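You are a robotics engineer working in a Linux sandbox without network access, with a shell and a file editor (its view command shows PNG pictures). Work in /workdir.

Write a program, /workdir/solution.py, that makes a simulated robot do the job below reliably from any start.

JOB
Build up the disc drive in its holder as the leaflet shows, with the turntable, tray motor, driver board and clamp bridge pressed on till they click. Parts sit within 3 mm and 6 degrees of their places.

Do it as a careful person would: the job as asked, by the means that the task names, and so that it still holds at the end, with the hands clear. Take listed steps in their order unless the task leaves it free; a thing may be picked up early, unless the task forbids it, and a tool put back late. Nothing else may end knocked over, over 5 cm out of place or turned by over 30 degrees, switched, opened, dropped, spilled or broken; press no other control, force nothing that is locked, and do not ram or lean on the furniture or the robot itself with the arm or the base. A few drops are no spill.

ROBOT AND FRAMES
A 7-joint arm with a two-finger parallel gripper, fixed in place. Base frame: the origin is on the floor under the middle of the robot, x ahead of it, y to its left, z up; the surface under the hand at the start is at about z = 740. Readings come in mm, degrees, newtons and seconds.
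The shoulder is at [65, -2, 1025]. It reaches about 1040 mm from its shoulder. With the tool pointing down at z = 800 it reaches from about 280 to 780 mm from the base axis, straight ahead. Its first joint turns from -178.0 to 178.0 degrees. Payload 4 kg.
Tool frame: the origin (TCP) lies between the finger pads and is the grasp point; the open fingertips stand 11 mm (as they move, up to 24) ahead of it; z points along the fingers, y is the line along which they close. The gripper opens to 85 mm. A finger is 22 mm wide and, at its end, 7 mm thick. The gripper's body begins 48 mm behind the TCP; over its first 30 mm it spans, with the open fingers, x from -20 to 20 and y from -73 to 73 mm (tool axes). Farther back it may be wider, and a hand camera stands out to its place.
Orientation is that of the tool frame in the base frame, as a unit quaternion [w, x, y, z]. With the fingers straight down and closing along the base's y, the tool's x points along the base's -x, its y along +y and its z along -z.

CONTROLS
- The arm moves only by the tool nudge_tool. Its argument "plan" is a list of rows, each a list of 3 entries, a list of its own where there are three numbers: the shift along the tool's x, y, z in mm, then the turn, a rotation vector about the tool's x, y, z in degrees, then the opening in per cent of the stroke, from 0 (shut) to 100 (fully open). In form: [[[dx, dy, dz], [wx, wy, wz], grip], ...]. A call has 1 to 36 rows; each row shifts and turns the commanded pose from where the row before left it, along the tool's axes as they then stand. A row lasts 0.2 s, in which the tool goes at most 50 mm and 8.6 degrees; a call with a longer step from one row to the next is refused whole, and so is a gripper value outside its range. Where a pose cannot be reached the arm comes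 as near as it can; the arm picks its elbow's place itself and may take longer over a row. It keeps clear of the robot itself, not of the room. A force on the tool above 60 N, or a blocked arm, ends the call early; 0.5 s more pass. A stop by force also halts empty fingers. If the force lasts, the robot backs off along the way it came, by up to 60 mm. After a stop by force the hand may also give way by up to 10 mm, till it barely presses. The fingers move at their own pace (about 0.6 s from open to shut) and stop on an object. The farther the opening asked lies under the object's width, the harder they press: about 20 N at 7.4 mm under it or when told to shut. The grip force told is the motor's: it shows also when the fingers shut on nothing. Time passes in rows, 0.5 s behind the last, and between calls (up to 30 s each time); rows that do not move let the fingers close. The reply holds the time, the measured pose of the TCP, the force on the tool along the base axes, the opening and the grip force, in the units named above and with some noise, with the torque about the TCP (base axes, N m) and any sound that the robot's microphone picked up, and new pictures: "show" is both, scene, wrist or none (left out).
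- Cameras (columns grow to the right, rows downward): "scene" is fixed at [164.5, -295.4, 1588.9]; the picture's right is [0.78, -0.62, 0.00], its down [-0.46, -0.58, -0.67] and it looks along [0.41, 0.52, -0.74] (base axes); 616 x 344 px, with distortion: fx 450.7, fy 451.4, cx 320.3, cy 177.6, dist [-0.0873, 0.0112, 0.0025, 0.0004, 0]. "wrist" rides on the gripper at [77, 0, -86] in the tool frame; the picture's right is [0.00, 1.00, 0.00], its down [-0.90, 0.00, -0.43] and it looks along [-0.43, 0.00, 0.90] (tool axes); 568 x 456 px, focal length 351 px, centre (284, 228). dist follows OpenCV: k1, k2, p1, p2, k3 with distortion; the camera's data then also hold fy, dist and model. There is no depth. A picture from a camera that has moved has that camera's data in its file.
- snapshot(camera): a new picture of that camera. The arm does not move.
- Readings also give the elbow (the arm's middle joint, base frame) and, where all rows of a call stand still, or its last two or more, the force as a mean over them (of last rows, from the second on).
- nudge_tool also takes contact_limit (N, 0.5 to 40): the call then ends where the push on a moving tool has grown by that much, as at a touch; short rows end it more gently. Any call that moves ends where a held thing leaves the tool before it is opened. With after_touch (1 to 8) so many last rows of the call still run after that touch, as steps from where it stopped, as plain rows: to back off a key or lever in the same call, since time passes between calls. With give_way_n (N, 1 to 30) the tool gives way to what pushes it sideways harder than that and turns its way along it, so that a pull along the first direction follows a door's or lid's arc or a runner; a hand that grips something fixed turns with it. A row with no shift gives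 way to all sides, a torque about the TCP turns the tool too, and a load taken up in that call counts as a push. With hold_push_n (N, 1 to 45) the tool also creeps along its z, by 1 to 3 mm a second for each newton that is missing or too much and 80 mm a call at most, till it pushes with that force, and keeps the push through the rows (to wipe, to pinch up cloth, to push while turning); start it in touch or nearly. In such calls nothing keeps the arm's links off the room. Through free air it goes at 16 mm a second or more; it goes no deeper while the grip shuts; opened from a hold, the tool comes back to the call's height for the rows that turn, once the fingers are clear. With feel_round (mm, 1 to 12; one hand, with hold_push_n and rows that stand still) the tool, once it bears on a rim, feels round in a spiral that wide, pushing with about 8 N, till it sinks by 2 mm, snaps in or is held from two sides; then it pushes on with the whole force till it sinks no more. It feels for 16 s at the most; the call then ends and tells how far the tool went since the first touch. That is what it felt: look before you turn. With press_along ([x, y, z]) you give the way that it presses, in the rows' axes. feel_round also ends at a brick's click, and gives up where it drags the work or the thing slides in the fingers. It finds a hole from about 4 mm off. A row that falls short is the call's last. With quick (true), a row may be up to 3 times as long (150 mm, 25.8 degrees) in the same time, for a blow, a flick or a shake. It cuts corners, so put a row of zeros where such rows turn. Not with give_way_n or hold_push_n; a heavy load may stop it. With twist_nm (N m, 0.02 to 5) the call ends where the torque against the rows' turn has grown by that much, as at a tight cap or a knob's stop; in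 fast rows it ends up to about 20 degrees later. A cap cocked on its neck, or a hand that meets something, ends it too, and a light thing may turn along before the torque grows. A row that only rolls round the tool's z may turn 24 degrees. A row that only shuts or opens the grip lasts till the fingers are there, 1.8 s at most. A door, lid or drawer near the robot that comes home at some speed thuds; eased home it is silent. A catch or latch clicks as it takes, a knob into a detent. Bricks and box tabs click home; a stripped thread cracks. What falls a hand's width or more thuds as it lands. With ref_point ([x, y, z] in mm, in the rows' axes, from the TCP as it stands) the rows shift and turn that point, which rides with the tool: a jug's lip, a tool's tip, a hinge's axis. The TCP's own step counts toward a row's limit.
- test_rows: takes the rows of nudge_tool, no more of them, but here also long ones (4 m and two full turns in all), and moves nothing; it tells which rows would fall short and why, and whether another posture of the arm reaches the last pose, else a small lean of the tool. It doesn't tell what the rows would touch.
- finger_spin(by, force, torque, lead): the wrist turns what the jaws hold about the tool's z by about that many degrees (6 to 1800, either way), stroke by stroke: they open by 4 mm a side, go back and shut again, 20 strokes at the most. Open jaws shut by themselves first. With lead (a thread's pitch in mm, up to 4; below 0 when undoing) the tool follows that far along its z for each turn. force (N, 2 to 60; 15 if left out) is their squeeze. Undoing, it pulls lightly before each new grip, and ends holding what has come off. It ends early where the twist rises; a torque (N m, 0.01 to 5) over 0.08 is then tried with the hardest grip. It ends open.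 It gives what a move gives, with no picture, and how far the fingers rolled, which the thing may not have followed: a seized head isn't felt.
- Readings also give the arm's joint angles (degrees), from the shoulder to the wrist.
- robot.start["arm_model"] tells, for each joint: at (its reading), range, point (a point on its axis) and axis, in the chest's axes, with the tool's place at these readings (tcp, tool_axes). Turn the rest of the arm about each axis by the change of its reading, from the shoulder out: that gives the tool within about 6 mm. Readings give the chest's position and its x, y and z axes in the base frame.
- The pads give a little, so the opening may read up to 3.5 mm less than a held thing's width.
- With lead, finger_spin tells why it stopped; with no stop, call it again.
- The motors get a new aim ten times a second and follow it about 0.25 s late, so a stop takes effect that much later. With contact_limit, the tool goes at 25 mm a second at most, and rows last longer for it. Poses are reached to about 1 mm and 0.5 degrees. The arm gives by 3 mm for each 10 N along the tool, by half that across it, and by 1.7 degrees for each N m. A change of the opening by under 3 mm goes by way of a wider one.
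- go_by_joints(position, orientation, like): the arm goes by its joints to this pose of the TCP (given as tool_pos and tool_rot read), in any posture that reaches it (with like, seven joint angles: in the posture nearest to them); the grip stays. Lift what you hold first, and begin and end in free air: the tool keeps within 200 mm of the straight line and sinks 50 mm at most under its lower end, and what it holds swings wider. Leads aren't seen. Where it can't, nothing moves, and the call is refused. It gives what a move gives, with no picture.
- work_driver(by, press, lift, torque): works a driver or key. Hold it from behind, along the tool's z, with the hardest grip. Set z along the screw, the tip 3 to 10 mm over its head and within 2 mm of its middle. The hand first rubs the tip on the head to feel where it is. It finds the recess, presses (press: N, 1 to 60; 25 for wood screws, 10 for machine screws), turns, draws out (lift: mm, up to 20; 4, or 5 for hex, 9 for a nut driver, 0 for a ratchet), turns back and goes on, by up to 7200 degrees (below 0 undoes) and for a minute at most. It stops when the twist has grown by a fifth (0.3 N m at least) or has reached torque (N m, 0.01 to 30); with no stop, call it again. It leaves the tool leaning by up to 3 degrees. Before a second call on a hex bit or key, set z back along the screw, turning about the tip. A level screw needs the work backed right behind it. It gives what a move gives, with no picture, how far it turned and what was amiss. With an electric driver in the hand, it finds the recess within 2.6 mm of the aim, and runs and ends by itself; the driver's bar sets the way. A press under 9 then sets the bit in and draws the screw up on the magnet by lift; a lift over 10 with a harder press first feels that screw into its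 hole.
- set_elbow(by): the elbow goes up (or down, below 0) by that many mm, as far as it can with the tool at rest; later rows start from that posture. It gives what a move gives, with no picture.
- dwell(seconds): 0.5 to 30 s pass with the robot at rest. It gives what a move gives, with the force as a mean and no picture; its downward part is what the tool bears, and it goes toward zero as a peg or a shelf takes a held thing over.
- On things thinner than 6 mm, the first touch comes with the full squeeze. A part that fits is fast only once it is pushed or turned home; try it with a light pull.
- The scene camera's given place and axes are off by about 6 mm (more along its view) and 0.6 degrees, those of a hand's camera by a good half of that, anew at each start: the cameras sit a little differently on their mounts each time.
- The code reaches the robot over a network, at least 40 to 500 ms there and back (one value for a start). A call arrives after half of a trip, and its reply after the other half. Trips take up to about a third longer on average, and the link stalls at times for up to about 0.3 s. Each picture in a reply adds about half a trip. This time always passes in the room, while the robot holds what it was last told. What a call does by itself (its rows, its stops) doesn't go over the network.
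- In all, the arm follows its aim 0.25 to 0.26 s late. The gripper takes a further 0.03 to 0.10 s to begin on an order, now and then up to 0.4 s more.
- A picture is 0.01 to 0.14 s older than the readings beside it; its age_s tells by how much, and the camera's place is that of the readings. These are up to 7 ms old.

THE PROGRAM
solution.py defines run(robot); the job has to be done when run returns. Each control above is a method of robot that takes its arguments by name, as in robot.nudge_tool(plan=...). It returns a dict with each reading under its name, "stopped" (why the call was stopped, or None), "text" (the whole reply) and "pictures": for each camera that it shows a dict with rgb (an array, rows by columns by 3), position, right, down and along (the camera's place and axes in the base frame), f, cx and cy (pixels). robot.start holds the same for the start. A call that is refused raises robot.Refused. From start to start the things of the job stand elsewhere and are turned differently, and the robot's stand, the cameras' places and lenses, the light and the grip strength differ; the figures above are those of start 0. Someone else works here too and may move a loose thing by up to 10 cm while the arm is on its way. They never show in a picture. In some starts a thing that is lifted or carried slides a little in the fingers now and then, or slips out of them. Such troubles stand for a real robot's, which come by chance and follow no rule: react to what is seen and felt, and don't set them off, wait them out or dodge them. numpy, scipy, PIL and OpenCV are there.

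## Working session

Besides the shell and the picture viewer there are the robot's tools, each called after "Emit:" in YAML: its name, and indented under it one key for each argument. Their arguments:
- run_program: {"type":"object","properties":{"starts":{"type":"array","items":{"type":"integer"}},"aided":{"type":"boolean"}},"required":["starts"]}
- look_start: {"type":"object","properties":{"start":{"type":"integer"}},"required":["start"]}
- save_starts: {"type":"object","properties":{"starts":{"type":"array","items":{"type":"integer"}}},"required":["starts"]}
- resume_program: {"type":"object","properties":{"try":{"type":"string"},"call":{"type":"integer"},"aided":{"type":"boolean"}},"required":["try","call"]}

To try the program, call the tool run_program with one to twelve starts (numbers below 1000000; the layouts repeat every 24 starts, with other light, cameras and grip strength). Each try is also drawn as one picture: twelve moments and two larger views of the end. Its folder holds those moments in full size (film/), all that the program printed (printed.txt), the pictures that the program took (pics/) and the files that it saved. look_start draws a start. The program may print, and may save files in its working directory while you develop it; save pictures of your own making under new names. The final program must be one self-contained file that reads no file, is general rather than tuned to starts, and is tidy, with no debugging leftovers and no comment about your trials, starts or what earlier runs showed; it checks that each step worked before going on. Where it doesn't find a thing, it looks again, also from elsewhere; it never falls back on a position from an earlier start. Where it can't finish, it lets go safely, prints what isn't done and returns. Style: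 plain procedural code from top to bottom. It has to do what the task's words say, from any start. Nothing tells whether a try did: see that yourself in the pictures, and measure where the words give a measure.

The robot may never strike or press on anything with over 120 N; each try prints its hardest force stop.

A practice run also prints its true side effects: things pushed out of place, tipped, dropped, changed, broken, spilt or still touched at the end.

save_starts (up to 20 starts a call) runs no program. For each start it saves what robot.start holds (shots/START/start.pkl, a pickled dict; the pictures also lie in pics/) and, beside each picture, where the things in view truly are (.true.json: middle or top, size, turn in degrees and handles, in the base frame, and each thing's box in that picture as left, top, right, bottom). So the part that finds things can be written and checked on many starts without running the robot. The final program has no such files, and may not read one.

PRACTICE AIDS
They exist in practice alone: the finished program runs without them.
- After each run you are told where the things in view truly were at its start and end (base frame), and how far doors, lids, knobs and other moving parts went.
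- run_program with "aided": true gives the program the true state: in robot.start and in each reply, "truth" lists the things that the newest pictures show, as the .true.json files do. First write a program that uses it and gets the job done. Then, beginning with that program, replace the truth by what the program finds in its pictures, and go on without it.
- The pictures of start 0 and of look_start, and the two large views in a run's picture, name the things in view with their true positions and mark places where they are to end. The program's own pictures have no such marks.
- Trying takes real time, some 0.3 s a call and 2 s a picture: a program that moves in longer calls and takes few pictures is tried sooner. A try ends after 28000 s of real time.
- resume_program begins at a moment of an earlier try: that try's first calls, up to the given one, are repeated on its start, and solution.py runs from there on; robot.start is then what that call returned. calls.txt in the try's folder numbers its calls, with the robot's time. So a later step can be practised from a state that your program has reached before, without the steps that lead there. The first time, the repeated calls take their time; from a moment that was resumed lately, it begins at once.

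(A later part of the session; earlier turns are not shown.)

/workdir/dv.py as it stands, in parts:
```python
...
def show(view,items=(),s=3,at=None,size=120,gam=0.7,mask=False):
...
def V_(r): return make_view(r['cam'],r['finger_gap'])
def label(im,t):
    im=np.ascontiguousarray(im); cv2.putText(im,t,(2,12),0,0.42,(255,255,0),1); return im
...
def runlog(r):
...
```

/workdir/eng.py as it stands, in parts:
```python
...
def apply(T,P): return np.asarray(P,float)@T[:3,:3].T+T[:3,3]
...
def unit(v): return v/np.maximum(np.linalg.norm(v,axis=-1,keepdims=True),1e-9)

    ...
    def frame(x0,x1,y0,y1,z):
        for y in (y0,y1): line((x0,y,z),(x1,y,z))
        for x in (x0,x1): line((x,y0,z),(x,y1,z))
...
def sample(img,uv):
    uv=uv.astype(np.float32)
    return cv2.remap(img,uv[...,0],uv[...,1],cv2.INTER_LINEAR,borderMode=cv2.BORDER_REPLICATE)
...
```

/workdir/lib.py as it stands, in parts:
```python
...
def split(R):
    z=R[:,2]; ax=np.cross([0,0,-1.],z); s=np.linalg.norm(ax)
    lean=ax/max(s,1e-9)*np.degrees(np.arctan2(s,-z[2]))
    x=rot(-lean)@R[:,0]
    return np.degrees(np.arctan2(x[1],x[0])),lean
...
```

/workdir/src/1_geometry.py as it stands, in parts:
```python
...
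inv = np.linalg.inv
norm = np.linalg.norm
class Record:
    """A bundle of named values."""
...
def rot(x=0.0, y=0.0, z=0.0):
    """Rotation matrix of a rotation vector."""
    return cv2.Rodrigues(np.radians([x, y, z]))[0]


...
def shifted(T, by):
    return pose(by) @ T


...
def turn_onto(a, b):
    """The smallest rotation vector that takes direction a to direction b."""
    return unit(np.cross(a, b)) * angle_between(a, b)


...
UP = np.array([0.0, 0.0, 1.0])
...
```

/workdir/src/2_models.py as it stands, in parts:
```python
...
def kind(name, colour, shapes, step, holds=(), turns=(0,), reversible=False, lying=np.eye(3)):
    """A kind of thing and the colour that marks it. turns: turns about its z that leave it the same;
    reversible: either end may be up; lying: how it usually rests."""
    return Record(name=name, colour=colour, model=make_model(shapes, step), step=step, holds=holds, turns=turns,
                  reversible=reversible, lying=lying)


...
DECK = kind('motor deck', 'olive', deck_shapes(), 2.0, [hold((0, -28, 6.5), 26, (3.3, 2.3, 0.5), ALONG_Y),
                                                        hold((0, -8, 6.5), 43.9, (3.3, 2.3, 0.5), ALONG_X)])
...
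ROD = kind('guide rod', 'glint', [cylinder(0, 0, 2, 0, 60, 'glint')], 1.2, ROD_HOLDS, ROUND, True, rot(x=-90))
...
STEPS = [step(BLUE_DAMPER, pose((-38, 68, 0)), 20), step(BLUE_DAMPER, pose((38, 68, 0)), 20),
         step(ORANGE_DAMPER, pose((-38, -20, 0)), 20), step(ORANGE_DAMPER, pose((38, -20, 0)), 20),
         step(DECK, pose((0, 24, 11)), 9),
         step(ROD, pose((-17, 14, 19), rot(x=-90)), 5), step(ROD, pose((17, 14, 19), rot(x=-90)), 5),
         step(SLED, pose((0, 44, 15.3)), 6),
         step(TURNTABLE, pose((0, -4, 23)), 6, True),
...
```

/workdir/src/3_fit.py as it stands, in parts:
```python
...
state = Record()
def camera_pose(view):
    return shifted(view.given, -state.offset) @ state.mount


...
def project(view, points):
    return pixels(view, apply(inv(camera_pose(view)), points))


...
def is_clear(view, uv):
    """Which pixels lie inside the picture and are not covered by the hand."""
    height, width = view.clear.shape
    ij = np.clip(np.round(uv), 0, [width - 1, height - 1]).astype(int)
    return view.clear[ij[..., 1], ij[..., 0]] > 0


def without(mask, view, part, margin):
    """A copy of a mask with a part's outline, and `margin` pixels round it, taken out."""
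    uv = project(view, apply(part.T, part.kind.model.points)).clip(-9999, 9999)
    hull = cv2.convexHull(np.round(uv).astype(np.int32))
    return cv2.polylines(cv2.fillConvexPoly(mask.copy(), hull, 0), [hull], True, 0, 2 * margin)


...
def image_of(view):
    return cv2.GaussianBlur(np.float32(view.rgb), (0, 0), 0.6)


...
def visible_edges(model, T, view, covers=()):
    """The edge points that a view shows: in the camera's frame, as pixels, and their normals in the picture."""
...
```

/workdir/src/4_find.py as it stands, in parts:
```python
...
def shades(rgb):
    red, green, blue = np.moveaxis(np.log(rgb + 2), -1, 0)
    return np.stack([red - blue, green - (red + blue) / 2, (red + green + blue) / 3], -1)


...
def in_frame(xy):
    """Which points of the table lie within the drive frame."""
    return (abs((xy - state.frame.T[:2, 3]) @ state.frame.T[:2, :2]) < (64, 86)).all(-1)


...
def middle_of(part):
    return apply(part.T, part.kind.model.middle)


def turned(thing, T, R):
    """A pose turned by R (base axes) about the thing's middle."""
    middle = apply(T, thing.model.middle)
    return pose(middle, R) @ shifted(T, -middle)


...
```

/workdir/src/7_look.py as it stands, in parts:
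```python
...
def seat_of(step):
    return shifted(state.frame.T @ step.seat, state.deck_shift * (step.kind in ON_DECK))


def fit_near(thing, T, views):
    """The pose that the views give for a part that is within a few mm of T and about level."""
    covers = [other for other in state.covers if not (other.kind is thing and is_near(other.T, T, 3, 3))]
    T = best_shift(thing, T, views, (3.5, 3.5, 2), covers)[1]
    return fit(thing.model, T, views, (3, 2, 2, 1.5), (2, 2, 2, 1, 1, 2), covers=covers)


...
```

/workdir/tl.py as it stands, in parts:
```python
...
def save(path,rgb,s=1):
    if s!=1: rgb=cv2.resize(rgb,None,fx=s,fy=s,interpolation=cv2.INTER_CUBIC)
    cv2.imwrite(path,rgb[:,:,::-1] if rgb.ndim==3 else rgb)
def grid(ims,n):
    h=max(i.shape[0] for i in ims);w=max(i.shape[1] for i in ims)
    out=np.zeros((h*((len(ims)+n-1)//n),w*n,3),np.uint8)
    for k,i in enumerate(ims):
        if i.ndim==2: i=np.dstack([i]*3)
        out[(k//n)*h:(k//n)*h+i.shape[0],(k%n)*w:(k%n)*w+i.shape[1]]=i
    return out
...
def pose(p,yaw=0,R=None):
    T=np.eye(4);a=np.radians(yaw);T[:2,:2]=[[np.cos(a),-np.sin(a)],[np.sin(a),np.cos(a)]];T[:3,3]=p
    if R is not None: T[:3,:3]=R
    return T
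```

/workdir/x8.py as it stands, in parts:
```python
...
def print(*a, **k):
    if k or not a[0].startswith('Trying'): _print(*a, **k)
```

```bash
cd /workdir; export OMP_NUM_THREADS=1 OPENBLAS_NUM_THREADS=1; cat src/3_fit.py src/1_geometry.py | grep -v '^$'; python - <<'E'
from dv import *
L=runlog('040_start2')
e=[e for e in L if e['tag']=='frame'][4]
print([t for t in e['truth'] if t['name'] in('guide rod','motor deck')])
E
```

```text
# ---------------------------------------------------------------- fitting models to pictures
state = Record()
def camera_pose(view):
    return shifted(view.given, -state.offset) @ state.mount
def pixels(view, points):
    """Where points given in the camera's frame appear."""
    return view.centre + view.focal * points[..., :2] / np.maximum(points[..., 2:], 1)
def project(view, points):
    return pixels(view, apply(inv(camera_pose(view)), points))
def rays(view, uv):
    """Directions in the base frame of the rays through pixels."""
    flat = (np.asarray(uv, float) - view.centre) / view.focal
    return np.concatenate([flat, np.ones_like(flat[..., :1])], -1) @ camera_pose(view)[:3, :3].T
def on_level(view, uv, z):
    """The points at height z that pixels show."""
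    eye, d = camera_pose(view)[:3, 3], rays(view, uv)
    return eye + d * (z - eye[2]) / np.minimum(d[..., 2:], -0.05)
def sample(image, uv, border=cv2.BORDER_REPLICATE):
    uv = uv.astype(np.float32)
    return cv2.remap(image, uv[..., 0], uv[..., 1], cv2.INTER_LINEAR, borderMode=border)
def is_clear(view, uv):
    """Which pixels lie inside the picture and are not covered by the hand."""
    height, width = view.clear.shape
    ij = np.clip(np.round(uv), 0, [width - 1, height - 1]).astype(int)
    return view.clear[ij[..., 1], ij[..., 0]] > 0
def without(mask, view, part, margin):
    """A copy of a mask with a part's outline, and `margin` pixels round it, taken out."""
    uv = project(view, apply(part.T, part.kind.model.points)).clip(-9999, 9999)
    hull = cv2.convexHull(np.round(uv).astype(np.int32))
    return cv2.polylines(cv2.fillConvexPoly(mask.copy(), hull, 0), [hull], True, 0, 2 * margin)
def blank_out(view, thing):
    """Takes a thing out of all that is read from a view."""
    view.clear = without(view.clear, view, thing, 4)
    edge_field.cache_clear()
    colour_map.cache_clear()
@lru_cache(6)
def image_of(view):
    return cv2.GaussianBlur(np.float32(view.rgb), (0, 0), 0.6)
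@lru_cache(5)
def edge_field(view):
    """For each pixel a complex number: how clear its edge is (0 to 1), at twice the angle of its normal."""
    image = image_of(view)
    slope = (cv2.Sobel(image, -1, 1, 0) + 1j * cv2.Sobel(image, -1, 0, 1)) / 8
    field = (slope ** 2).sum(2) / (image.mean(2) + 10)
    return np.complex64(field / (abs(field) + 0.5) * view.clear)
def make_view(picture, gap, holding=False):
    """A picture of the hand camera, with a mask of what the fingers leave in sight."""
    u, _, vt = np.linalg.svd(np.array([picture['right'], picture['down'], picture['along']]).T)
    view = Record(given=pose(picture['position'], u @ vt), rgb=np.uint8(picture['rgb']), maps={}, shows_change=False,
                  focal=picture['f'], centre=np.array([picture['cx'], picture['cy']]) - 0.5)
    view.clear = np.pad(np.ones(np.subtract(view.rgb.shape[:2], 6), np.uint8), 3)
    to_camera = inv(CAMERA_IN_TOOL @ state.mount)
    for s in finger_shapes(gap + 1.0 * holding):
        corners = s.low + np.array(list(np.ndindex(2, 2, 2))) * (s.high - s.low)
        if holding and s.high[2] > fingertip(gap) - 1:
            corners[:, 0] = s.high[0]
        hull = cv2.convexHull(np.round(pixels(view, apply(to_camera, corners))).astype(np.int32))
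        cv2.fillConvexPoly(view.clear, hull, 0)
        cv2.polylines(view.clear, [hull], True, 0, 1 if holding else state.hand_margin)
    return view
def visible_edges(model, T, view, covers=()):
    """The edge points that a view shows: in the camera's frame, as pixels, and their normals in the picture."""
    camera = camera_pose(view)
    M = inv(camera) @ T
    eye = inv(M)[:3, 3]
    points, tangents = outline(model, eye)
    seen = apply(M, points)
    uv = pixels(view, seen)
    along = pixels(view, seen + 0.1 * tangents @ M[:3, :3].T) - uv
    i = np.flatnonzero(is_clear(view, uv) & (seen[:, 2] > 20) & (norm(along, axis=1) * seen[:, 2] > 0.03 * view.focal))
    i = i[~blocked(model, points[i], eye)]
    for thing in covers:
        if may_hide(thing, apply(T, points[::7]), camera[:3, 3]):
            back = inv(thing.T)
            i = i[~blocked(thing.kind.model, apply(back @ T, points[i]), apply(back, camera[:3, 3]), 0.4)]
    along = unit(along[i])
    return seen[i], uv[i], np.c_[-along[:, 1], along[:, 0]]
def find_edges(view, uv, normals, reach):
    """Looks along each normal for a strong, near edge: its distance in pixels and its weight (0 to 1)."""
    s = np.arange(-np.ceil(reach) - 1, np.ceil(reach) + 1.01, 0.5)
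    line = uv[:, None] + s[:, None] * normals[:, None]
    across = np.c_[normals[:, 1], -normals[:, 0]][:, None]
    profile = sum(sample(image_of(view), line + k * across) for k in (-1, 0, 1)) / 3
    slope = norm(profile[:, 2:] - profile[:, :-2], axis=2)
    contrast = slope / np.sqrt(profile[:, 1:-1].mean(2) + 10)
    weight = contrast ** 2 / (contrast ** 2 + 0.36)
    peak = (slope[:, 1:-1] >= slope[:, :-2]) & (slope[:, 1:-1] > slope[:, 2:])
    merit = peak * (weight * np.sqrt(np.minimum(contrast, 4)))[:, 1:-1] * np.exp(-(s[2:-2] / reach) ** 2)
    row, j = np.arange(len(uv)), merit.argmax(1)
    a, b, c = slope[row, j], slope[row, j + 1], slope[row, j + 2]
    found = peak[row, j]
    distance = s[j + 2] + 0.25 * (a - c) / np.minimum(a - 2 * b + c, -1e-6)
    return np.where(found, distance, reach), found * weight[row, j + 1]
def shifted_sums(image, uv, weights, reach):
    """Weighted sums of an image's pixels, for every common shift of up to `reach` pixels."""
    windows = np.lib.stride_tricks.sliding_window_view(image, (2 * reach + 1,) * 2)
    u, v = np.round(uv).astype(int).T - reach
    inside = (u >= 0) & (v >= 0) & (u < windows.shape[1]) & (v < windows.shape[0])
    return np.tensordot(weights[inside].astype(image.dtype), windows[v[inside], u[inside]], 1).real
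def shift_scores(view, uv, normals, reach, most=150):
    """How well edge points meet the picture's edges, on average, for every common shift."""
    some = slice(None, None, 1 + len(uv) // most)
    wanted = (normals[some, 0] - 1j * normals[some, 1]) ** 2
    return shifted_sums(edge_field(view), uv[some], wanted / (len(wanted) + 5), reach)
def common_shift(view, uv, normals, reach):
    """The shift and zoom that bring edge points best onto the picture's edges, as distances along the normals."""
    spread, zooms = uv - uv.mean(0), np.linspace(-0.05, 0.05, 11)
    scores = np.array([shift_scores(view, uv + z * spread, normals, reach, 400) for z in zooms])
    k, v, u = np.unravel_index(scores.argmax(), scores.shape)
    return (normals * (zooms[k] * spread + [u - reach, v - reach])).sum(1)
def fit(model, T, views, reaches, slack=(20, 20, 20, 40, 40, 40), axes=None, covers=(), calibrate=False):
    """Moves a model until its edges lie on those in the views; gives the new pose.
    reaches: how many pixels to search in each round. slack: how far the pose may be off, as shifts along
    and turns about the axes of the pose `axes`. With calibrate, the camera's mount is fitted as well.
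    """
    axes = pose(apply(T, model.middle)) if axes is None else axes
    stiffness = np.r_[1 / np.square(slack), [0.05] * 3 + [100] * 3 if calibrate else [1e12] * 6]
    moved = np.zeros(12)
    degree = np.pi / 180
    for reach in reaches:
        A, b = np.diag(stiffness), -stiffness * moved
        for view in views:
            seen, uv, normals = visible_edges(model, T, view, covers)
            if len(seen) < 6:
                continue
            if reach > 8:
                distance, weight = common_shift(view, uv, normals, reach), np.full(len(uv), 0.1)
            else:
                distance, weight = find_edges(view, uv, normals, reach)
                weight = weight / (1 + (distance / max(reach / 2.5, 0.6)) ** 2) ** 2
            pull = view.focal / seen[:, 2:] * np.c_[normals, -(normals * seen[:, :2]).sum(1) / seen[:, 2]]
            M = inv(axes) @ camera_pose(view)
            turned = pull @ M[:3, :3].T
            J = np.c_[turned, degree * np.cross(apply(M, seen), turned), -pull, -degree * np.cross(seen, pull)]
            A += J.T @ (J * weight[:, None])
            b += J.T @ (weight * distance)
        change = np.linalg.solve(A, b)
        moved += change
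        T = axes @ pose(change[:3], rot(*change[3:6])) @ inv(axes) @ T
        if calibrate:
            state.mount = state.mount @ pose(change[6:9], rot(*change[9:]))
    return T
def edge_support(model, T, view, covers=()):
    """The share of the model's edges that a view confirms, and how many edge points it shows."""
    _, uv, normals = visible_edges(model, T, view, covers)
    if len(uv) < 6:
        return 0.0, 0
    distance, weight = find_edges(view, uv, normals, 1.5)
    return float(np.mean(weight * np.exp(-0.5 * (distance / 0.8) ** 2))), len(uv)
def shapes_at(model, T, view, uv, covers=()):
    """The pixels that nothing else covers, and the model's shape that each of them shows (-1 for none)."""
    uv = uv[is_clear(view, uv)]
    eye, directions = camera_pose(view)[:3, 3], rays(view, uv)
    depth = cast(model, apply(inv(T), eye), directions @ T[:3, :3])
    nearest, shown = depth.min(1), np.full(len(uv), True)
    for thing in covers:
        if may_hide(thing, apply(T, model.points[::7]), eye):
            other = cast(thing.kind.model, apply(inv(thing.T), eye), directions @ thing.T[:3, :3], 0.4).min(1)
            shown &= (nearest <= other) | (nearest == np.inf)
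    return uv[shown], np.where(nearest < np.inf, depth.argmin(1), -1)[shown]
"""Builds up the disc drive in its holder, in the order of the leaflet.
Every part is described by a few boxes and cylinders. These models are fitted to the edges in the
hand camera's pictures: to find the parts, to see how one sits in the fingers, and to check it in
its seat. Lengths are in mm, angles in degrees, poses are 4 x 4 matrices in the base frame.
"""
import re
from contextlib import suppress
from functools import lru_cache
from itertools import product
import cv2
import numpy as np
from scipy.spatial.transform import Rotation
inv = np.linalg.inv
norm = np.linalg.norm
class Record:
    """A bundle of named values."""
    def __init__(self, **values):
        vars(self).update(values)
# ---------------------------------------------------------------- geometry
def rot(x=0.0, y=0.0, z=0.0):
    """Rotation matrix of a rotation vector."""
    return cv2.Rodrigues(np.radians([x, y, z]))[0]
def rotvec(R):
    return Rotation.from_matrix(R).as_rotvec(degrees=True)
def pose(p=(0, 0, 0), R=np.eye(3)):
    T = np.eye(4)
    T[:3, :3], T[:3, 3] = R, p
    return T
def apply(T, points):
    return np.asarray(points, float) @ T[:3, :3].T + T[:3, 3]
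def shifted(T, by):
    return pose(by) @ T
def unit(v):
    return v / np.maximum(norm(v, axis=-1, keepdims=True), 1e-9)
def wrap(angle):
    return (angle + 180) % 360 - 180
def heading(v):
    return np.degrees(np.arctan2(v[1], v[0]))
def angle_between(a, b):
    return np.degrees(np.arccos(np.clip(unit(a) @ unit(b), -1, 1)))
def turn_onto(a, b):
    """The smallest rotation vector that takes direction a to direction b."""
    return unit(np.cross(a, b)) * angle_between(a, b)
def is_near(A, B, distance, angle):
    """Whether two poses lie within a distance and an angle of each other."""
    return norm(A[:3, 3] - B[:3, 3]) < distance and np.sum(A[:3, :3] * B[:3, :3]) > 1 + 2 * np.cos(np.radians(angle))
UP = np.array([0.0, 0.0, 1.0])
DOWNWARD = rot(x=180)
# ---------------------------------------------------------------- models of boxes and cylinders
def box(x, y, size_x, size_y, z0, z1, colour=None):
    return Record(form='box', low=np.array([x - size_x / 2, y - size_y / 2, z0]),
                  high=np.array([x + size_x / 2, y + size_y / 2, z1]), colour=colour)
def cylinder(x, y, radius, z0, z1, colour=None, top_radius=None):
    bounds = box(x, y, *[2 * (top_radius or radius)] * 2, z0, z1)
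    return Record(form='cylinder', x=x, y=y, z0=z0, z1=z1, r0=radius, r1=top_radius or radius, colour=colour,
                  low=bounds.low, high=bounds.high)
def disc(x, y, radius, z, colour=None):
    """A round hole or mark in a level face."""
    return cylinder(x, y, radius, z - 0.02, z + 0.02, colour)
def patch(x, y, size_x, size_y, z, colour=None):
    """A square hole or mark in a level face."""
    return box(x, y, size_x, size_y, z - 0.02, z + 0.02, colour)
def make_model(shapes, step):
    """Points along the shapes' edges, `step` apart, and the shapes as arrays for ray casting."""
    points, tangents, flanks = [], [], []
    boxes = [s for s in shapes if s.form == 'box']
    cylinders = [s for s in shapes if s.form == 'cylinder']
    for s in boxes:
        size = s.high - s.low
        for axis in np.flatnonzero(size > 0.1):
            n = max(1, round(size[axis] / step))
            along = np.outer((np.arange(n) + 0.5) / n, np.eye(3)[axis])
            for corner in np.ndindex(2, 2, 2):
                if corner[axis] == 0 and (corner[2] or size[2] > 0.1):
                    points.append(s.low + (along + corner) * size)
                    tangents.append(np.tile(np.eye(3)[axis], (n, 1)))
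    for s in cylinders:
        height = s.z1 - s.z0
        for z, r in [(s.z1, s.r1), (s.z0, s.r0)][:2 if height > 0.1 else 1]:
            a = np.linspace(0, 2 * np.pi, max(8, round(2 * np.pi * r / step)), endpoint=False)
            points.append(np.c_[s.x + r * np.cos(a), s.y + r * np.sin(a), z + 0 * a])
            tangents.append(np.c_[-np.sin(a), np.cos(a), 0 * a])
        n = round(height / step)
        for t in (np.arange(n) + 0.5) / max(n, 1):
            flanks.append((s.x, s.y, s.z0 + t * height, s.r0 + t * (s.r1 - s.r0), (s.r1 - s.r0) / height))
    points = np.vstack(points)
    low, high = points.min(0), points.max(0)
    lows, highs = np.float32([(s.low, s.high) for s in boxes + cylinders]).transpose(1, 2, 0)[..., None]
    return Record(points=points, tangents=np.vstack(tangents), flanks=np.reshape(flanks, (-1, 5)),
                  lows=lows, highs=highs, round=slice(len(boxes), None),
                  colours=[s.colour for s in boxes + cylinders], middle=(low + high) / 2,
                  corners=low + np.array(list(np.ndindex(2, 2, 2))) * (high - low))
def cast(model, origins, directions, shrink=0.0):
    """For each ray and shape: how far along the ray the shape begins (inf if it is missed)."""
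    o = np.float32(origins).reshape(-1, 3).T
    d = np.float32(np.where(abs(directions) < 1e-7, 1e-7, directions)).reshape(-1, 3).T
    low, high = model.lows + np.float32(shrink), model.highs - np.float32(shrink)
    enter, leave = np.float32(0), np.where((low < high).all(0), np.float32(np.inf), np.float32(-1))
    for axis in range(3):
        a, b = (low[axis] - o[axis]) / d[axis], (high[axis] - o[axis]) / d[axis]
        enter, leave = np.maximum(enter, np.minimum(a, b)), np.minimum(leave, np.maximum(a, b))
    low, high = low[:, model.round], high[:, model.round]
    x, y = (low[:2] + high[:2]) / 2 - o[:2, None]
    square = d[0] ** 2 + d[1] ** 2
    nearest = (x * d[0] + y * d[1]) / square
    half = np.sqrt(np.maximum((high[0] - low[0]) ** 2 / 4 - (x * d[1] - y * d[0]) ** 2 / square, 0) / square)
    enter[model.round] = np.maximum(enter[model.round], nearest - half)
    leave[model.round] = np.minimum(leave[model.round], nearest + half)
    return np.where(enter < leave, enter, np.inf).T
def may_hide(thing, points, eye):
    """Whether a thing's bounding box comes between some of the points and an eye."""
    back, corners = inv(thing.T), thing.kind.model.corners
    points, eye = apply(back, points), apply(back, eye)
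    a, b = (corners[[0, -1], None] - points) / (eye - points + 1e-9)
    return (np.maximum(np.minimum(a, b).max(1), 0) < np.maximum(a, b).min(1)).any()
def blocked(model, points, eye, shrink=0.12):
    """Which points the model hides from an eye (all in the model's frame)."""
    return (cast(model, points, eye - points, shrink) < 1).any(1)
def outline(model, eye):
    """The model's edge points and tangents, with its cylinders' contours as seen from an eye."""
    centre, radius, slope = model.flanks[:, :3], model.flanks[:, 3:4], model.flanks[:, 4:]
    to_eye = eye - centre
    cosine = (radius + slope * to_eye[:, 2:])[:, 0] / np.maximum(np.hypot(to_eye[:, 0], to_eye[:, 1]), 1e-6)
    real = abs(cosine) < 0.97
    points, tangents = [model.points], [model.tangents]
    for side in (1, -1):
        a = np.arctan2(to_eye[:, 1], to_eye[:, 0]) + side * np.arccos(np.clip(cosine, -1, 1))
        outward = np.c_[np.cos(a), np.sin(a), 0 * a]
        points.append((centre + outward * radius)[real])
        tangents.append((outward * slope + UP)[real])
    return np.vstack(points), np.vstack(tangents)
[{'name': 'motor deck', 'centre': [595.0, 151.0, 768.0], 'size': [92.0, 104.0, 19.0], 'yaw': -90.0, 'tilt': 0, 'foot_top_z': [759.0, 778.0]}, {'name': 'guide rod', 'centre': [541.0, -174.0, 747.0], 'size': [4.0, 60.0, 4.0], 'yaw': 0.0, 'tilt': 74, 'foot_top_z': [739.0, 755.0]}, {'name': 'guide rod', 'centre': [622.0, 172.0, 769.0], 'size': [4.0, 60.0, 4.0], 'yaw': 88.0, 'tilt': 11, 'foot_top_z': [761.0, 776.0]}]
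```

```bash
cd /workdir && export OMP_NUM_THREADS=1 OPENBLAS_NUM_THREADS=1; cat > t61.py <<'E'
from dv import *
ims=[]
for s,k in ((20,3),(2,2),(3,3),(4,2),(5,3),(7,2)):
    L=runlog(f'040_start{s}'); I=[i for i,e in enumerate(L) if e['tag']=='frame' and e['mishaps']][::3]
    i=I[min(k,len(I))-1]
    for e in (L[i-4],L[i-2],L[i],L[i+2]):
        v=V_(e); p=apply(state.frame.T,(0,35,15)); z=apply(inv(camera_pose(v)),p)[2]
        ims.append(label(cv2.resize(show(v,s=2,at=p,size=110*351/z,gam=0.8),(312,312)),f'{s} {e["call"]} {e["tag"]}'))
save(grid(ims,6),'v/a.png') if 0 else cv2.imwrite('v/a.png',np.hstack([np.vstack(ims[j:j+4]) for j in range(0,24,4)])[...,::-1])
E
python t61.py
```

```text
(no output)
```

View /workdir/v/a.png

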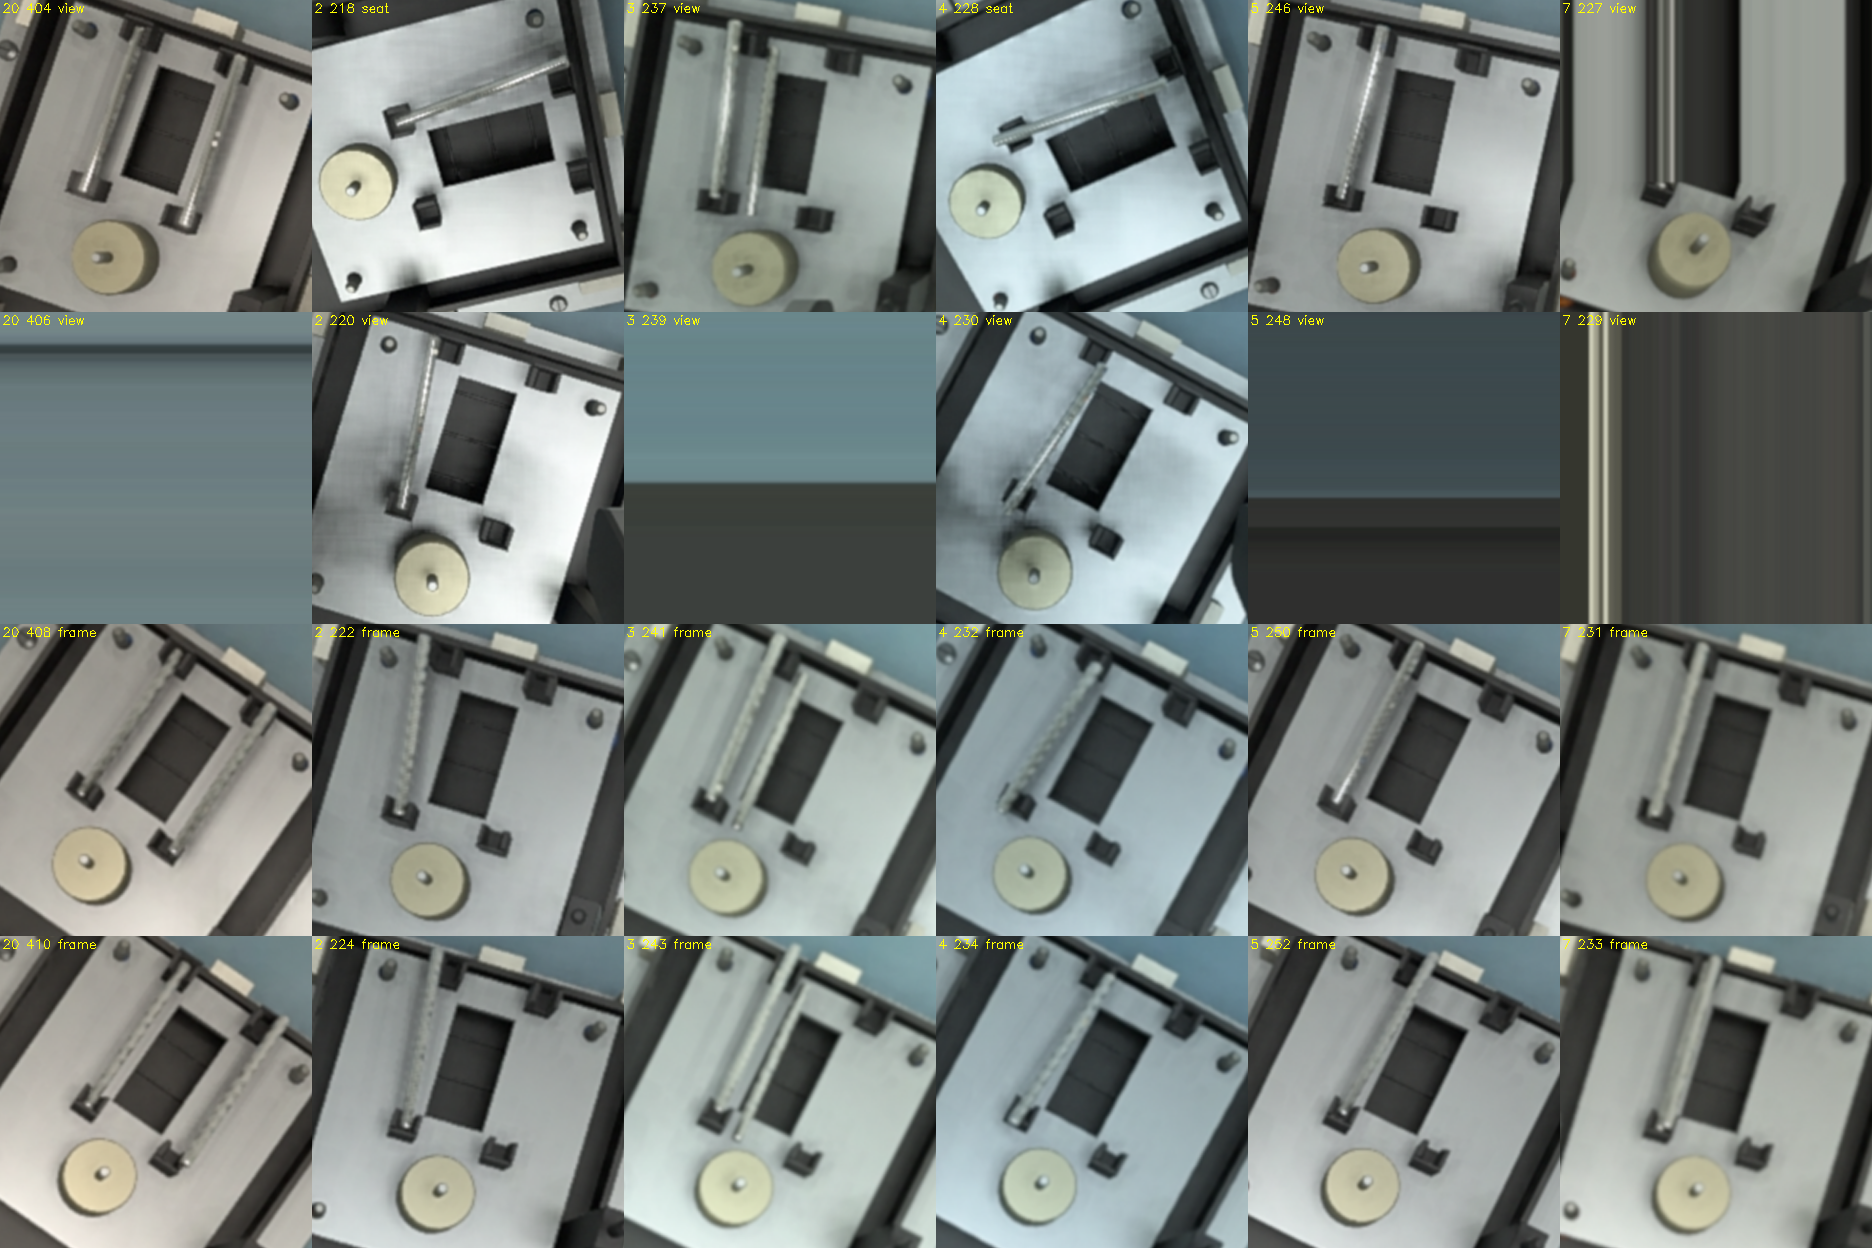

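```bash
cd /workdir && export OMP_NUM_THREADS=1 OPENBLAS_NUM_THREADS=1; cat > p1.py <<'E'
def black_places(view, things):
    """The pixels at which a view should show a black shape of these things."""
    shapes = [(apply(thing.T, low + np.array(list(np.ndindex(2, 2, 2))) * (high - low)), colour == 'black')
              for thing in things for model in [thing.kind.model]
              for low, high, colour in zip(model.lows.T[0], model.highs.T[0], model.colours)]
    mask = np.zeros_like(view.clear)
    for corners, black in sorted(shapes, key=lambda shape: shape[0][:, 2].min()):
        cv2.fillConvexPoly(mask, cv2.convexHull(np.int32(project(view, corners).round())), int(black))
    return mask


def rod_signs(view, things):
    light = shades(image_of(view) + 6)[..., 2]
    black = cv2.erode(black_places(view, things), np.ones((5, 5))) > 0
    bright = np.clip((light - np.median(light[black]) - 0.45) / 0.2, -1, 1)
    slope = np.hypot(cv2.Sobel(light, -1, 1, 0), cv2.Sobel(light, -1, 0, 1)) / 8
    grain = cv2.GaussianBlur(np.minimum(abs(light - cv2.GaussianBlur(light, (0, 0), 1.2)) / GR, 1), (0, 0), 1.0)
    plain = np.ones_like(view.clear)
    for thing in things:
        _, uv, normals = visible_edges(thing.kind.model, thing.T, view, [other for other in things if other is not thing])
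        along = normals[:, ::-1] * [1, -1] * thing.kind.step
        cv2.polylines(plain, np.int32(np.stack([uv - along, uv + along], 1).round()), False, 0, 7)
    return np.float32(np.where(black, bright, np.minimum(bright, (2 * grain - 1) * plain)) * view.clear)
GR=0.012
E
cat > t62.py <<'E'
from dv import *
exec(open('p1.py').read())
ims=[]
for s,k in ((20,3),(2,2),(3,3),(4,2),(5,3),(7,2)):
    L=runlog(f'040_start{s}'); I=[i for i,e in enumerate(L) if e['tag']=='frame' and e['mishaps']][::3]
    i=I[min(k,len(I))-1]; j=max(j for j in range(i) if L[j]['tag']=='seat')
    state.placed=[Record(kind=t.kind,T=seat_of(t)) for t in STEPS[:5]]
    V=[V_(e) for e in L[j:j+4]]; state.placed[-1].T=fit_near(DECK,state.placed[-1].T,V)
    for v in (V[0],V[2]):
        p=apply(state.frame.T,(0,25,15)); z=apply(inv(camera_pose(v)),p)[2]
        t=time.time(); m=rod_signs(v,[state.frame]+state.placed); print(time.time()-t)
        w=Record(**{**vars(v),'rgb':np.uint8(np.repeat(m[...,None]*127+128,3,2))})
        for u in (v,w): ims.append(label(cv2.resize(show(u,s=2,at=p,size=130*351/z,gam=0.8 if u is v else 1),(312,312)),f'{s}'))
cv2.imwrite('v/a.png',np.hstack([np.vstack(ims[j:j+4]) for j in range(0,24,4)])[...,::-1])
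E
python t62.py | tail -1
```

```text
0.01999664306640625
```

View /workdir/v/a.png

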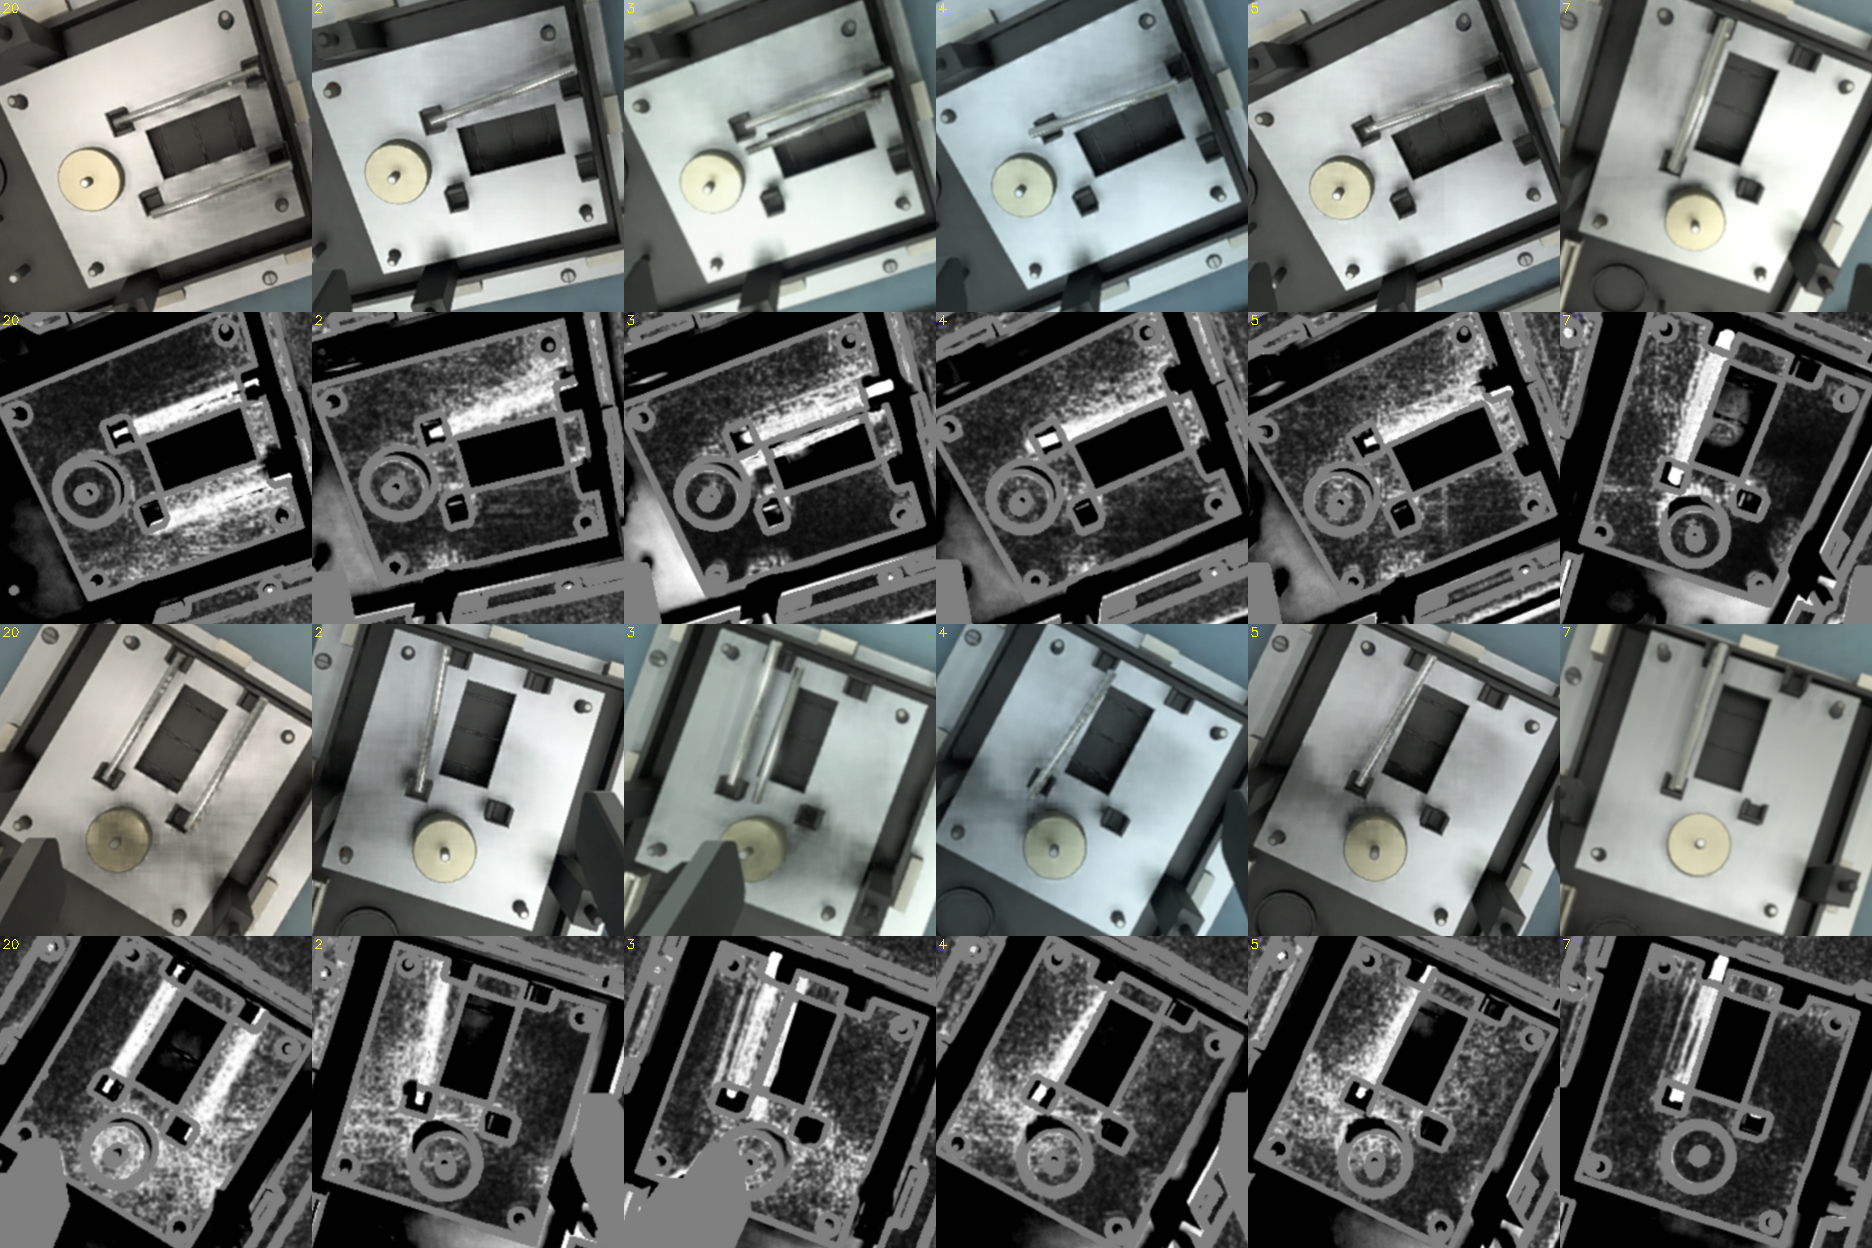

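```bash
cd /workdir && export OMP_NUM_THREADS=1 OPENBLAS_NUM_THREADS=1; cat > p1.py <<'E'
P=Record(GR=0.035,S1=1.2,S2=0.8,BR=0.4,W=7,BES=0.5,K=4,ER=4)
def black_places(view, things):
    """The pixels at which a view should show a black shape of these things."""
    shapes = [(apply(thing.T, low + np.array(list(np.ndindex(2, 2, 2))) * (high - low)), colour == 'black')
              for thing in things for model in [thing.kind.model]
              for low, high, colour in zip(model.lows.T[0], model.highs.T[0], model.colours)]
    mask = np.zeros_like(view.clear)
    for corners, black in sorted(shapes, key=lambda shape: shape[0][:, 2].min()):
        cv2.fillConvexPoly(mask, cv2.convexHull(np.int32(project(view, corners).round())), int(black))
    return mask


def rod_signs(view, things):
    light = shades(image_of(view) + 6)[..., 2]
    black = np.float32(cv2.erode(black_places(view, things) * view.clear, np.ones((P.ER, P.ER))))
    level = cv2.GaussianBlur(light * black, (0, 0), 20) / (cv2.GaussianBlur(black, (0, 0), 20) + 1e-9)
    bright = np.clip((light - np.maximum(level, np.median(light[black > 0])) - P.BR) / 0.2, -1, 1)
    grain = abs(light - cv2.GaussianBlur(light, (0, 0), P.S1))
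    grain = cv2.GaussianBlur(np.minimum(grain / P.GR, 1), (0, 0), P.S2)
    plain = np.ones_like(view.clear)
    for thing in things:
        _, uv, normals = visible_edges(thing.kind.model, thing.T, view, [other for other in things if other is not thing])
        along = normals[:, ::-1] * [1, -1] * thing.kind.step
        cv2.polylines(plain, np.int32(np.stack([uv - along, uv + along], 1).round()), False, 0, P.W)
    return np.float32(np.where(black, bright, np.minimum(bright, (2 * grain - 0.6) * plain)) * view.clear)


def rod_score(T, views):
    total = 0.0
    along, across = np.meshgrid(np.arange(-3.5, 64), [-4, -3, -1.3, 0, 1.3, 3, 4])
    for view in views:
        side = unit(np.cross(T[:3, 2], camera_pose(view)[:3, 3] - T[:3, 3]))
        uv = project(view, T[:3, 3] + along[..., None] * T[:3, 2] + across[..., None] * side)
        s = sample(view.signs, uv)
        out = np.maximum(s, 0)
        total += s[2:5, 4:-4].mean() - P.BES * (out[[0, 1, 5, 6], 4:-4].mean() + (out[2:5, :4].mean() + out[2:5, -4:].mean()) * 4 / 60)
    return total / len(views)


def climb(T, views):
    along, side = T[:3, 2], unit(np.cross(UP, T[:3, 2]))
    freedom = [(*side, 0, 0, 0), (0, 0, 0, 0, 0, 2), (*along, 0, 0, 0), (0, 0, 1, 0, 0, 0), (0, 0, 0, *2 * side)]
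    best = rod_score(T, views)
    for size in (2, 2, 1, 1, 1, 0.5, 0.5, 0.25):
        for change in size * np.vstack([freedom, np.negative(freedom)]):
            other = shifted(turned(ROD, T, rot(*change[3:])), change[:3])
            s = rod_score(other, views)
            if s > best:
                T, best = other, s
    return Record(kind=ROD, T=T, score=best)


def best_rod(views):
    def evidence(points):
        return sum(sample(cv2.GaussianBlur(view.signs, (0, 0), 1.5), project(view, points)) for view in views)
    points = apply(state.frame.T, np.moveaxis(np.mgrid[-62:63:1.4, -84:85:1.4, 2:32:1.4], 0, -1))
    points = points.reshape(len(points), -1, 3)
    points = points.reshape(-1, 3)[np.argsort(-evidence(points).ravel())[:1000:4]]
    a, b = points[np.array(np.triu_indices(len(points), 1))]
    a, b = (ends[abs(norm(a - b, axis=1) - 40) < 22] for ends in (a, b))
    if not len(a): return Record(kind=ROD,T=np.eye(4),score=0)
    middles, axes = (a + b) / 2, unit(b - a)
    scores = evidence(middles[:, None] + axes[:, None] * np.arange(-28, 29, 3.5)[:, None]).mean(1)
    guesses = [pose(middles[k] - 30 * axes[k], rot(*turn_onto(UP, axes[k]))) for k in np.argsort(-scores)[:20:5]]
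    return max((climb(T, views) for T in guesses), key=lambda rod: rod.score)


def rods_in(views, things):
    for view in views:
        view.signs = rod_signs(view, things)
    rods = []
    for _ in range(2):
        rods.append(best_rod(views))
        for view in views:
            view.signs = np.minimum(view.signs, without(np.ones_like(view.signs), view, rods[-1], 2))
    return rods
E
cat > t63.py <<'E'
from dv import *
exec(open('p1.py').read())
for a in sys.argv[1:]: k,v=a.split('='); setattr(P,k,eval(v))
E=[];F=[];S=[];t0=time.time()
for s in (20,2,3,4,5,7):
    L=runlog(f'040_start{s}'); last=None
    for j,e in enumerate(L):
        if e['tag']=='seat' and e['kind']=='guide rod' and len(L)>j+3 and all(x['tag'] in('view','frame','found') for x in L[j+1:j+4]):
            tr=[np.array(t['centre']) for t in e['truth'] if t['name']=='guide rod' and in_frame(np.array(t['centre'][:2]))]
            if str(tr)==last: continue
            last=str(tr)
            V=[V_(x) for x in L[j-1:j+4]]; V=[v for v in V if is_clear(v,project(v,apply(state.frame.T,(0,60,15)))) ]
            if len(V)<4: continue
            state.placed=[Record(kind=t.kind,T=seat_of(t)) for t in STEPS[:5]]; state.placed[-1].T=fit_near(DECK,state.placed[-1].T,V)
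            R=rods_in(V,[state.frame]+state.placed); o=''
            for k,r in enumerate(R):
                d=min((middle_of(r)-c for c in tr),key=norm,default=np.ones(3)*99)
                if k<len(tr): E.append(d); S.append(r.score); o+=' | %.2f %s %s'%(r.score,(middle_of(r)-state.frame.T[:3,3]).round(1),d.round(1))
                else: F.append(r.score); o+=' | false %.2f'%r.score
            if len(sys.argv)==1: print(s,e['call'],len(V),o)
E=np.array(E); print(sys.argv[1:],len(E),'med',np.median(abs(E),0),'90%',np.percentile(abs(E),90,0),'bad',(norm(E,axis=1)>2.2).sum(),'true',np.sort(S)[:3],'false',np.sort(F)[-3:],'t %.0f'%(time.time()-t0))
E
python t63.py
```

```text
20 259 5  | 0.62 [47.6 16.5 22. ] [0.7 0.6 0. ] | false 0.03
20 278 5  | 0.63 [47.5 15.8 22.5] [ 0.6 -0.1  0.5] | 0.47 [ 52.  -17.4  10.7] [ 12.2  -1.3 -11.3]
20 333 5  | 0.46 [ 16.4 -17.8  25.3] [ 2.5 -0.7  1.3] | 0.49 [47.8 15.8 21.7] [ 1.  -0.1  0.7]
20 398 5  | 0.64 [ 45.8 -21.3  24.3] [-0.1 -0.3  0.3] | 0.60 [44.9 17.  19.2] [0.  0.  0.2]
2 165 5  | 0.70 [52.4 21.  21.2] [ 0.1 -0.4  0.2] | false 0.10
2 218 5  | 0.57 [44.9 20.8 23. ] [-0.4  0.4  1. ] | false 0.14
2 319 5  | 0.45 [51.3 16.9 13.7] [ 5.  -2.5 -3.3] | 0.37 [45.3 20.9 17.9] [-1.1  1.5  0.9]
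3 149 5  | 0.73 [41.7  3.9 15.1] [1.  0.4 0.1] | false 0.20
3 189 5  | 0.63 [46.6 16.7 20.8] [ 0.9  0.3 -1.2] | 0.51 [41.2  6.4 15.3] [-0.5 -0.1  0.3]
3 207 5  | 0.61 [47.3 16.7 21.4] [ 0.6  0.3 -0.6] | 0.46 [41.9  6.2 15.8] [ 0.2 -0.3  0.8]
3 231 5  | 0.59 [47.4 16.8 23.3] [ 0.7 -0.6  1.3] | 0.46 [40.9  6.8 15.7] [-0.8 -0.7  0.7]
3 253 5  | 0.61 [46.6 17.  22.8] [0.9 0.5 0.8] | 0.47 [41.6  6.9 15.9] [-0.1 -0.5  0.9]
3 294 5  | 0.39 [46.2 11.4 21. ] [ 0.5 -0.1  2. ] | 0.23 [14.1  7.2  9.5] [-27.6  -2.3  -5.5]
3 329 5  | 0.49 [45.7  6.  18.7] [0.  0.5 0.7] | 0.16 [-62.1  48.1  13.2] [-104.8   39.7   -1.8]
3 347 4  | 0.49 [46.9  7.2 18.1] [0.2 0.7 0.1] | 0.13 [ 38.  -62.6   7.6] [ -8.7 -69.  -10.4]
3 364 5  | 0.67 [44.   2.7 14.9] [-3.7  0.3 -0.1] | 0.11 [ 31.8 -62.3   6.5] [-15.9 -64.8  -8.5]
4 170 5  | 0.68 [48.3 33.1 15.6] [-1.6 -0.6  0.6] | false 0.15
4 228 5  | 0.54 [36.4 17.3 21.2] [-1.5  0.6 -2.8] | false 0.14
4 248 5  | 0.57 [41.2 16.7 23.9] [ 0.3  1.  -0.1] | false 0.14
5 165 5  | 0.72 [47.8 21.5 18.8] [-0.3 -0.1 -1.2] | false 0.12
5 202 5  | 0.58 [46.4 15.4 21.1] [ 0.3  1.7 -2.9] | false 0.07
5 240 5  | 0.60 [46.1 14.6 20.1] [-0.   0.9 -1.9] | false 0.08
5 328 5  | 0.60 [44.  18.4 22.7] [-0.1  0.7  0.7] | 0.16 [40.9 15.4 23.3] [-3.1 -2.2  1.3]
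5 395 5  | 0.58 [34.3 18.2 20.5] [0.2 0.6 0.5] | 0.35 [60.8 16.1 18.2] [23.7  3.4  3.2]
5 427 5  | 0.58 [35.7 17.3 20.2] [1.6 0.7 0.2] | 0.16 [37.7 11.4 15.7] [ 1.6 -0.3  0.7]
5 452 5  | 0.50 [44.1 18.7 18.8] [ 1.   2.  -0.2] | 0.23 [35.8 14.4 16.4] [-7.3 -2.2 -2.6]
7 154 5  | 0.46 [41.5 14.3 21.7] [ 0.6  0.4 -0.3] | false 0.09
7 201 5  | 0.45 [45.1 14.9 21.8] [ 0.2  0.1 -1.2] | 0.14 [-59.9  46.8  16.6] [-103.8   31.    -2.4]
7 335 5  | 0.54 [44.1 15.1 20.5] [ 1.2 -0.7  1.5] | 0.10 [-67.1  49.    2.8] [-110.    33.2  -16.2]
7 396 5  | 0.50 [44.7 15.1 20.2] [ 1.8 -0.7  1.2] | 0.05 [ 84.  -31.1  12.1] [ 41.1 -45.9  -9.9]
[] 49 med [0.92 0.64 0.91] 90% [24.51 31.43  6.11] bad 18 true [0.05 0.1  0.11] false [0.14 0.15 0.2 ] t 38
```

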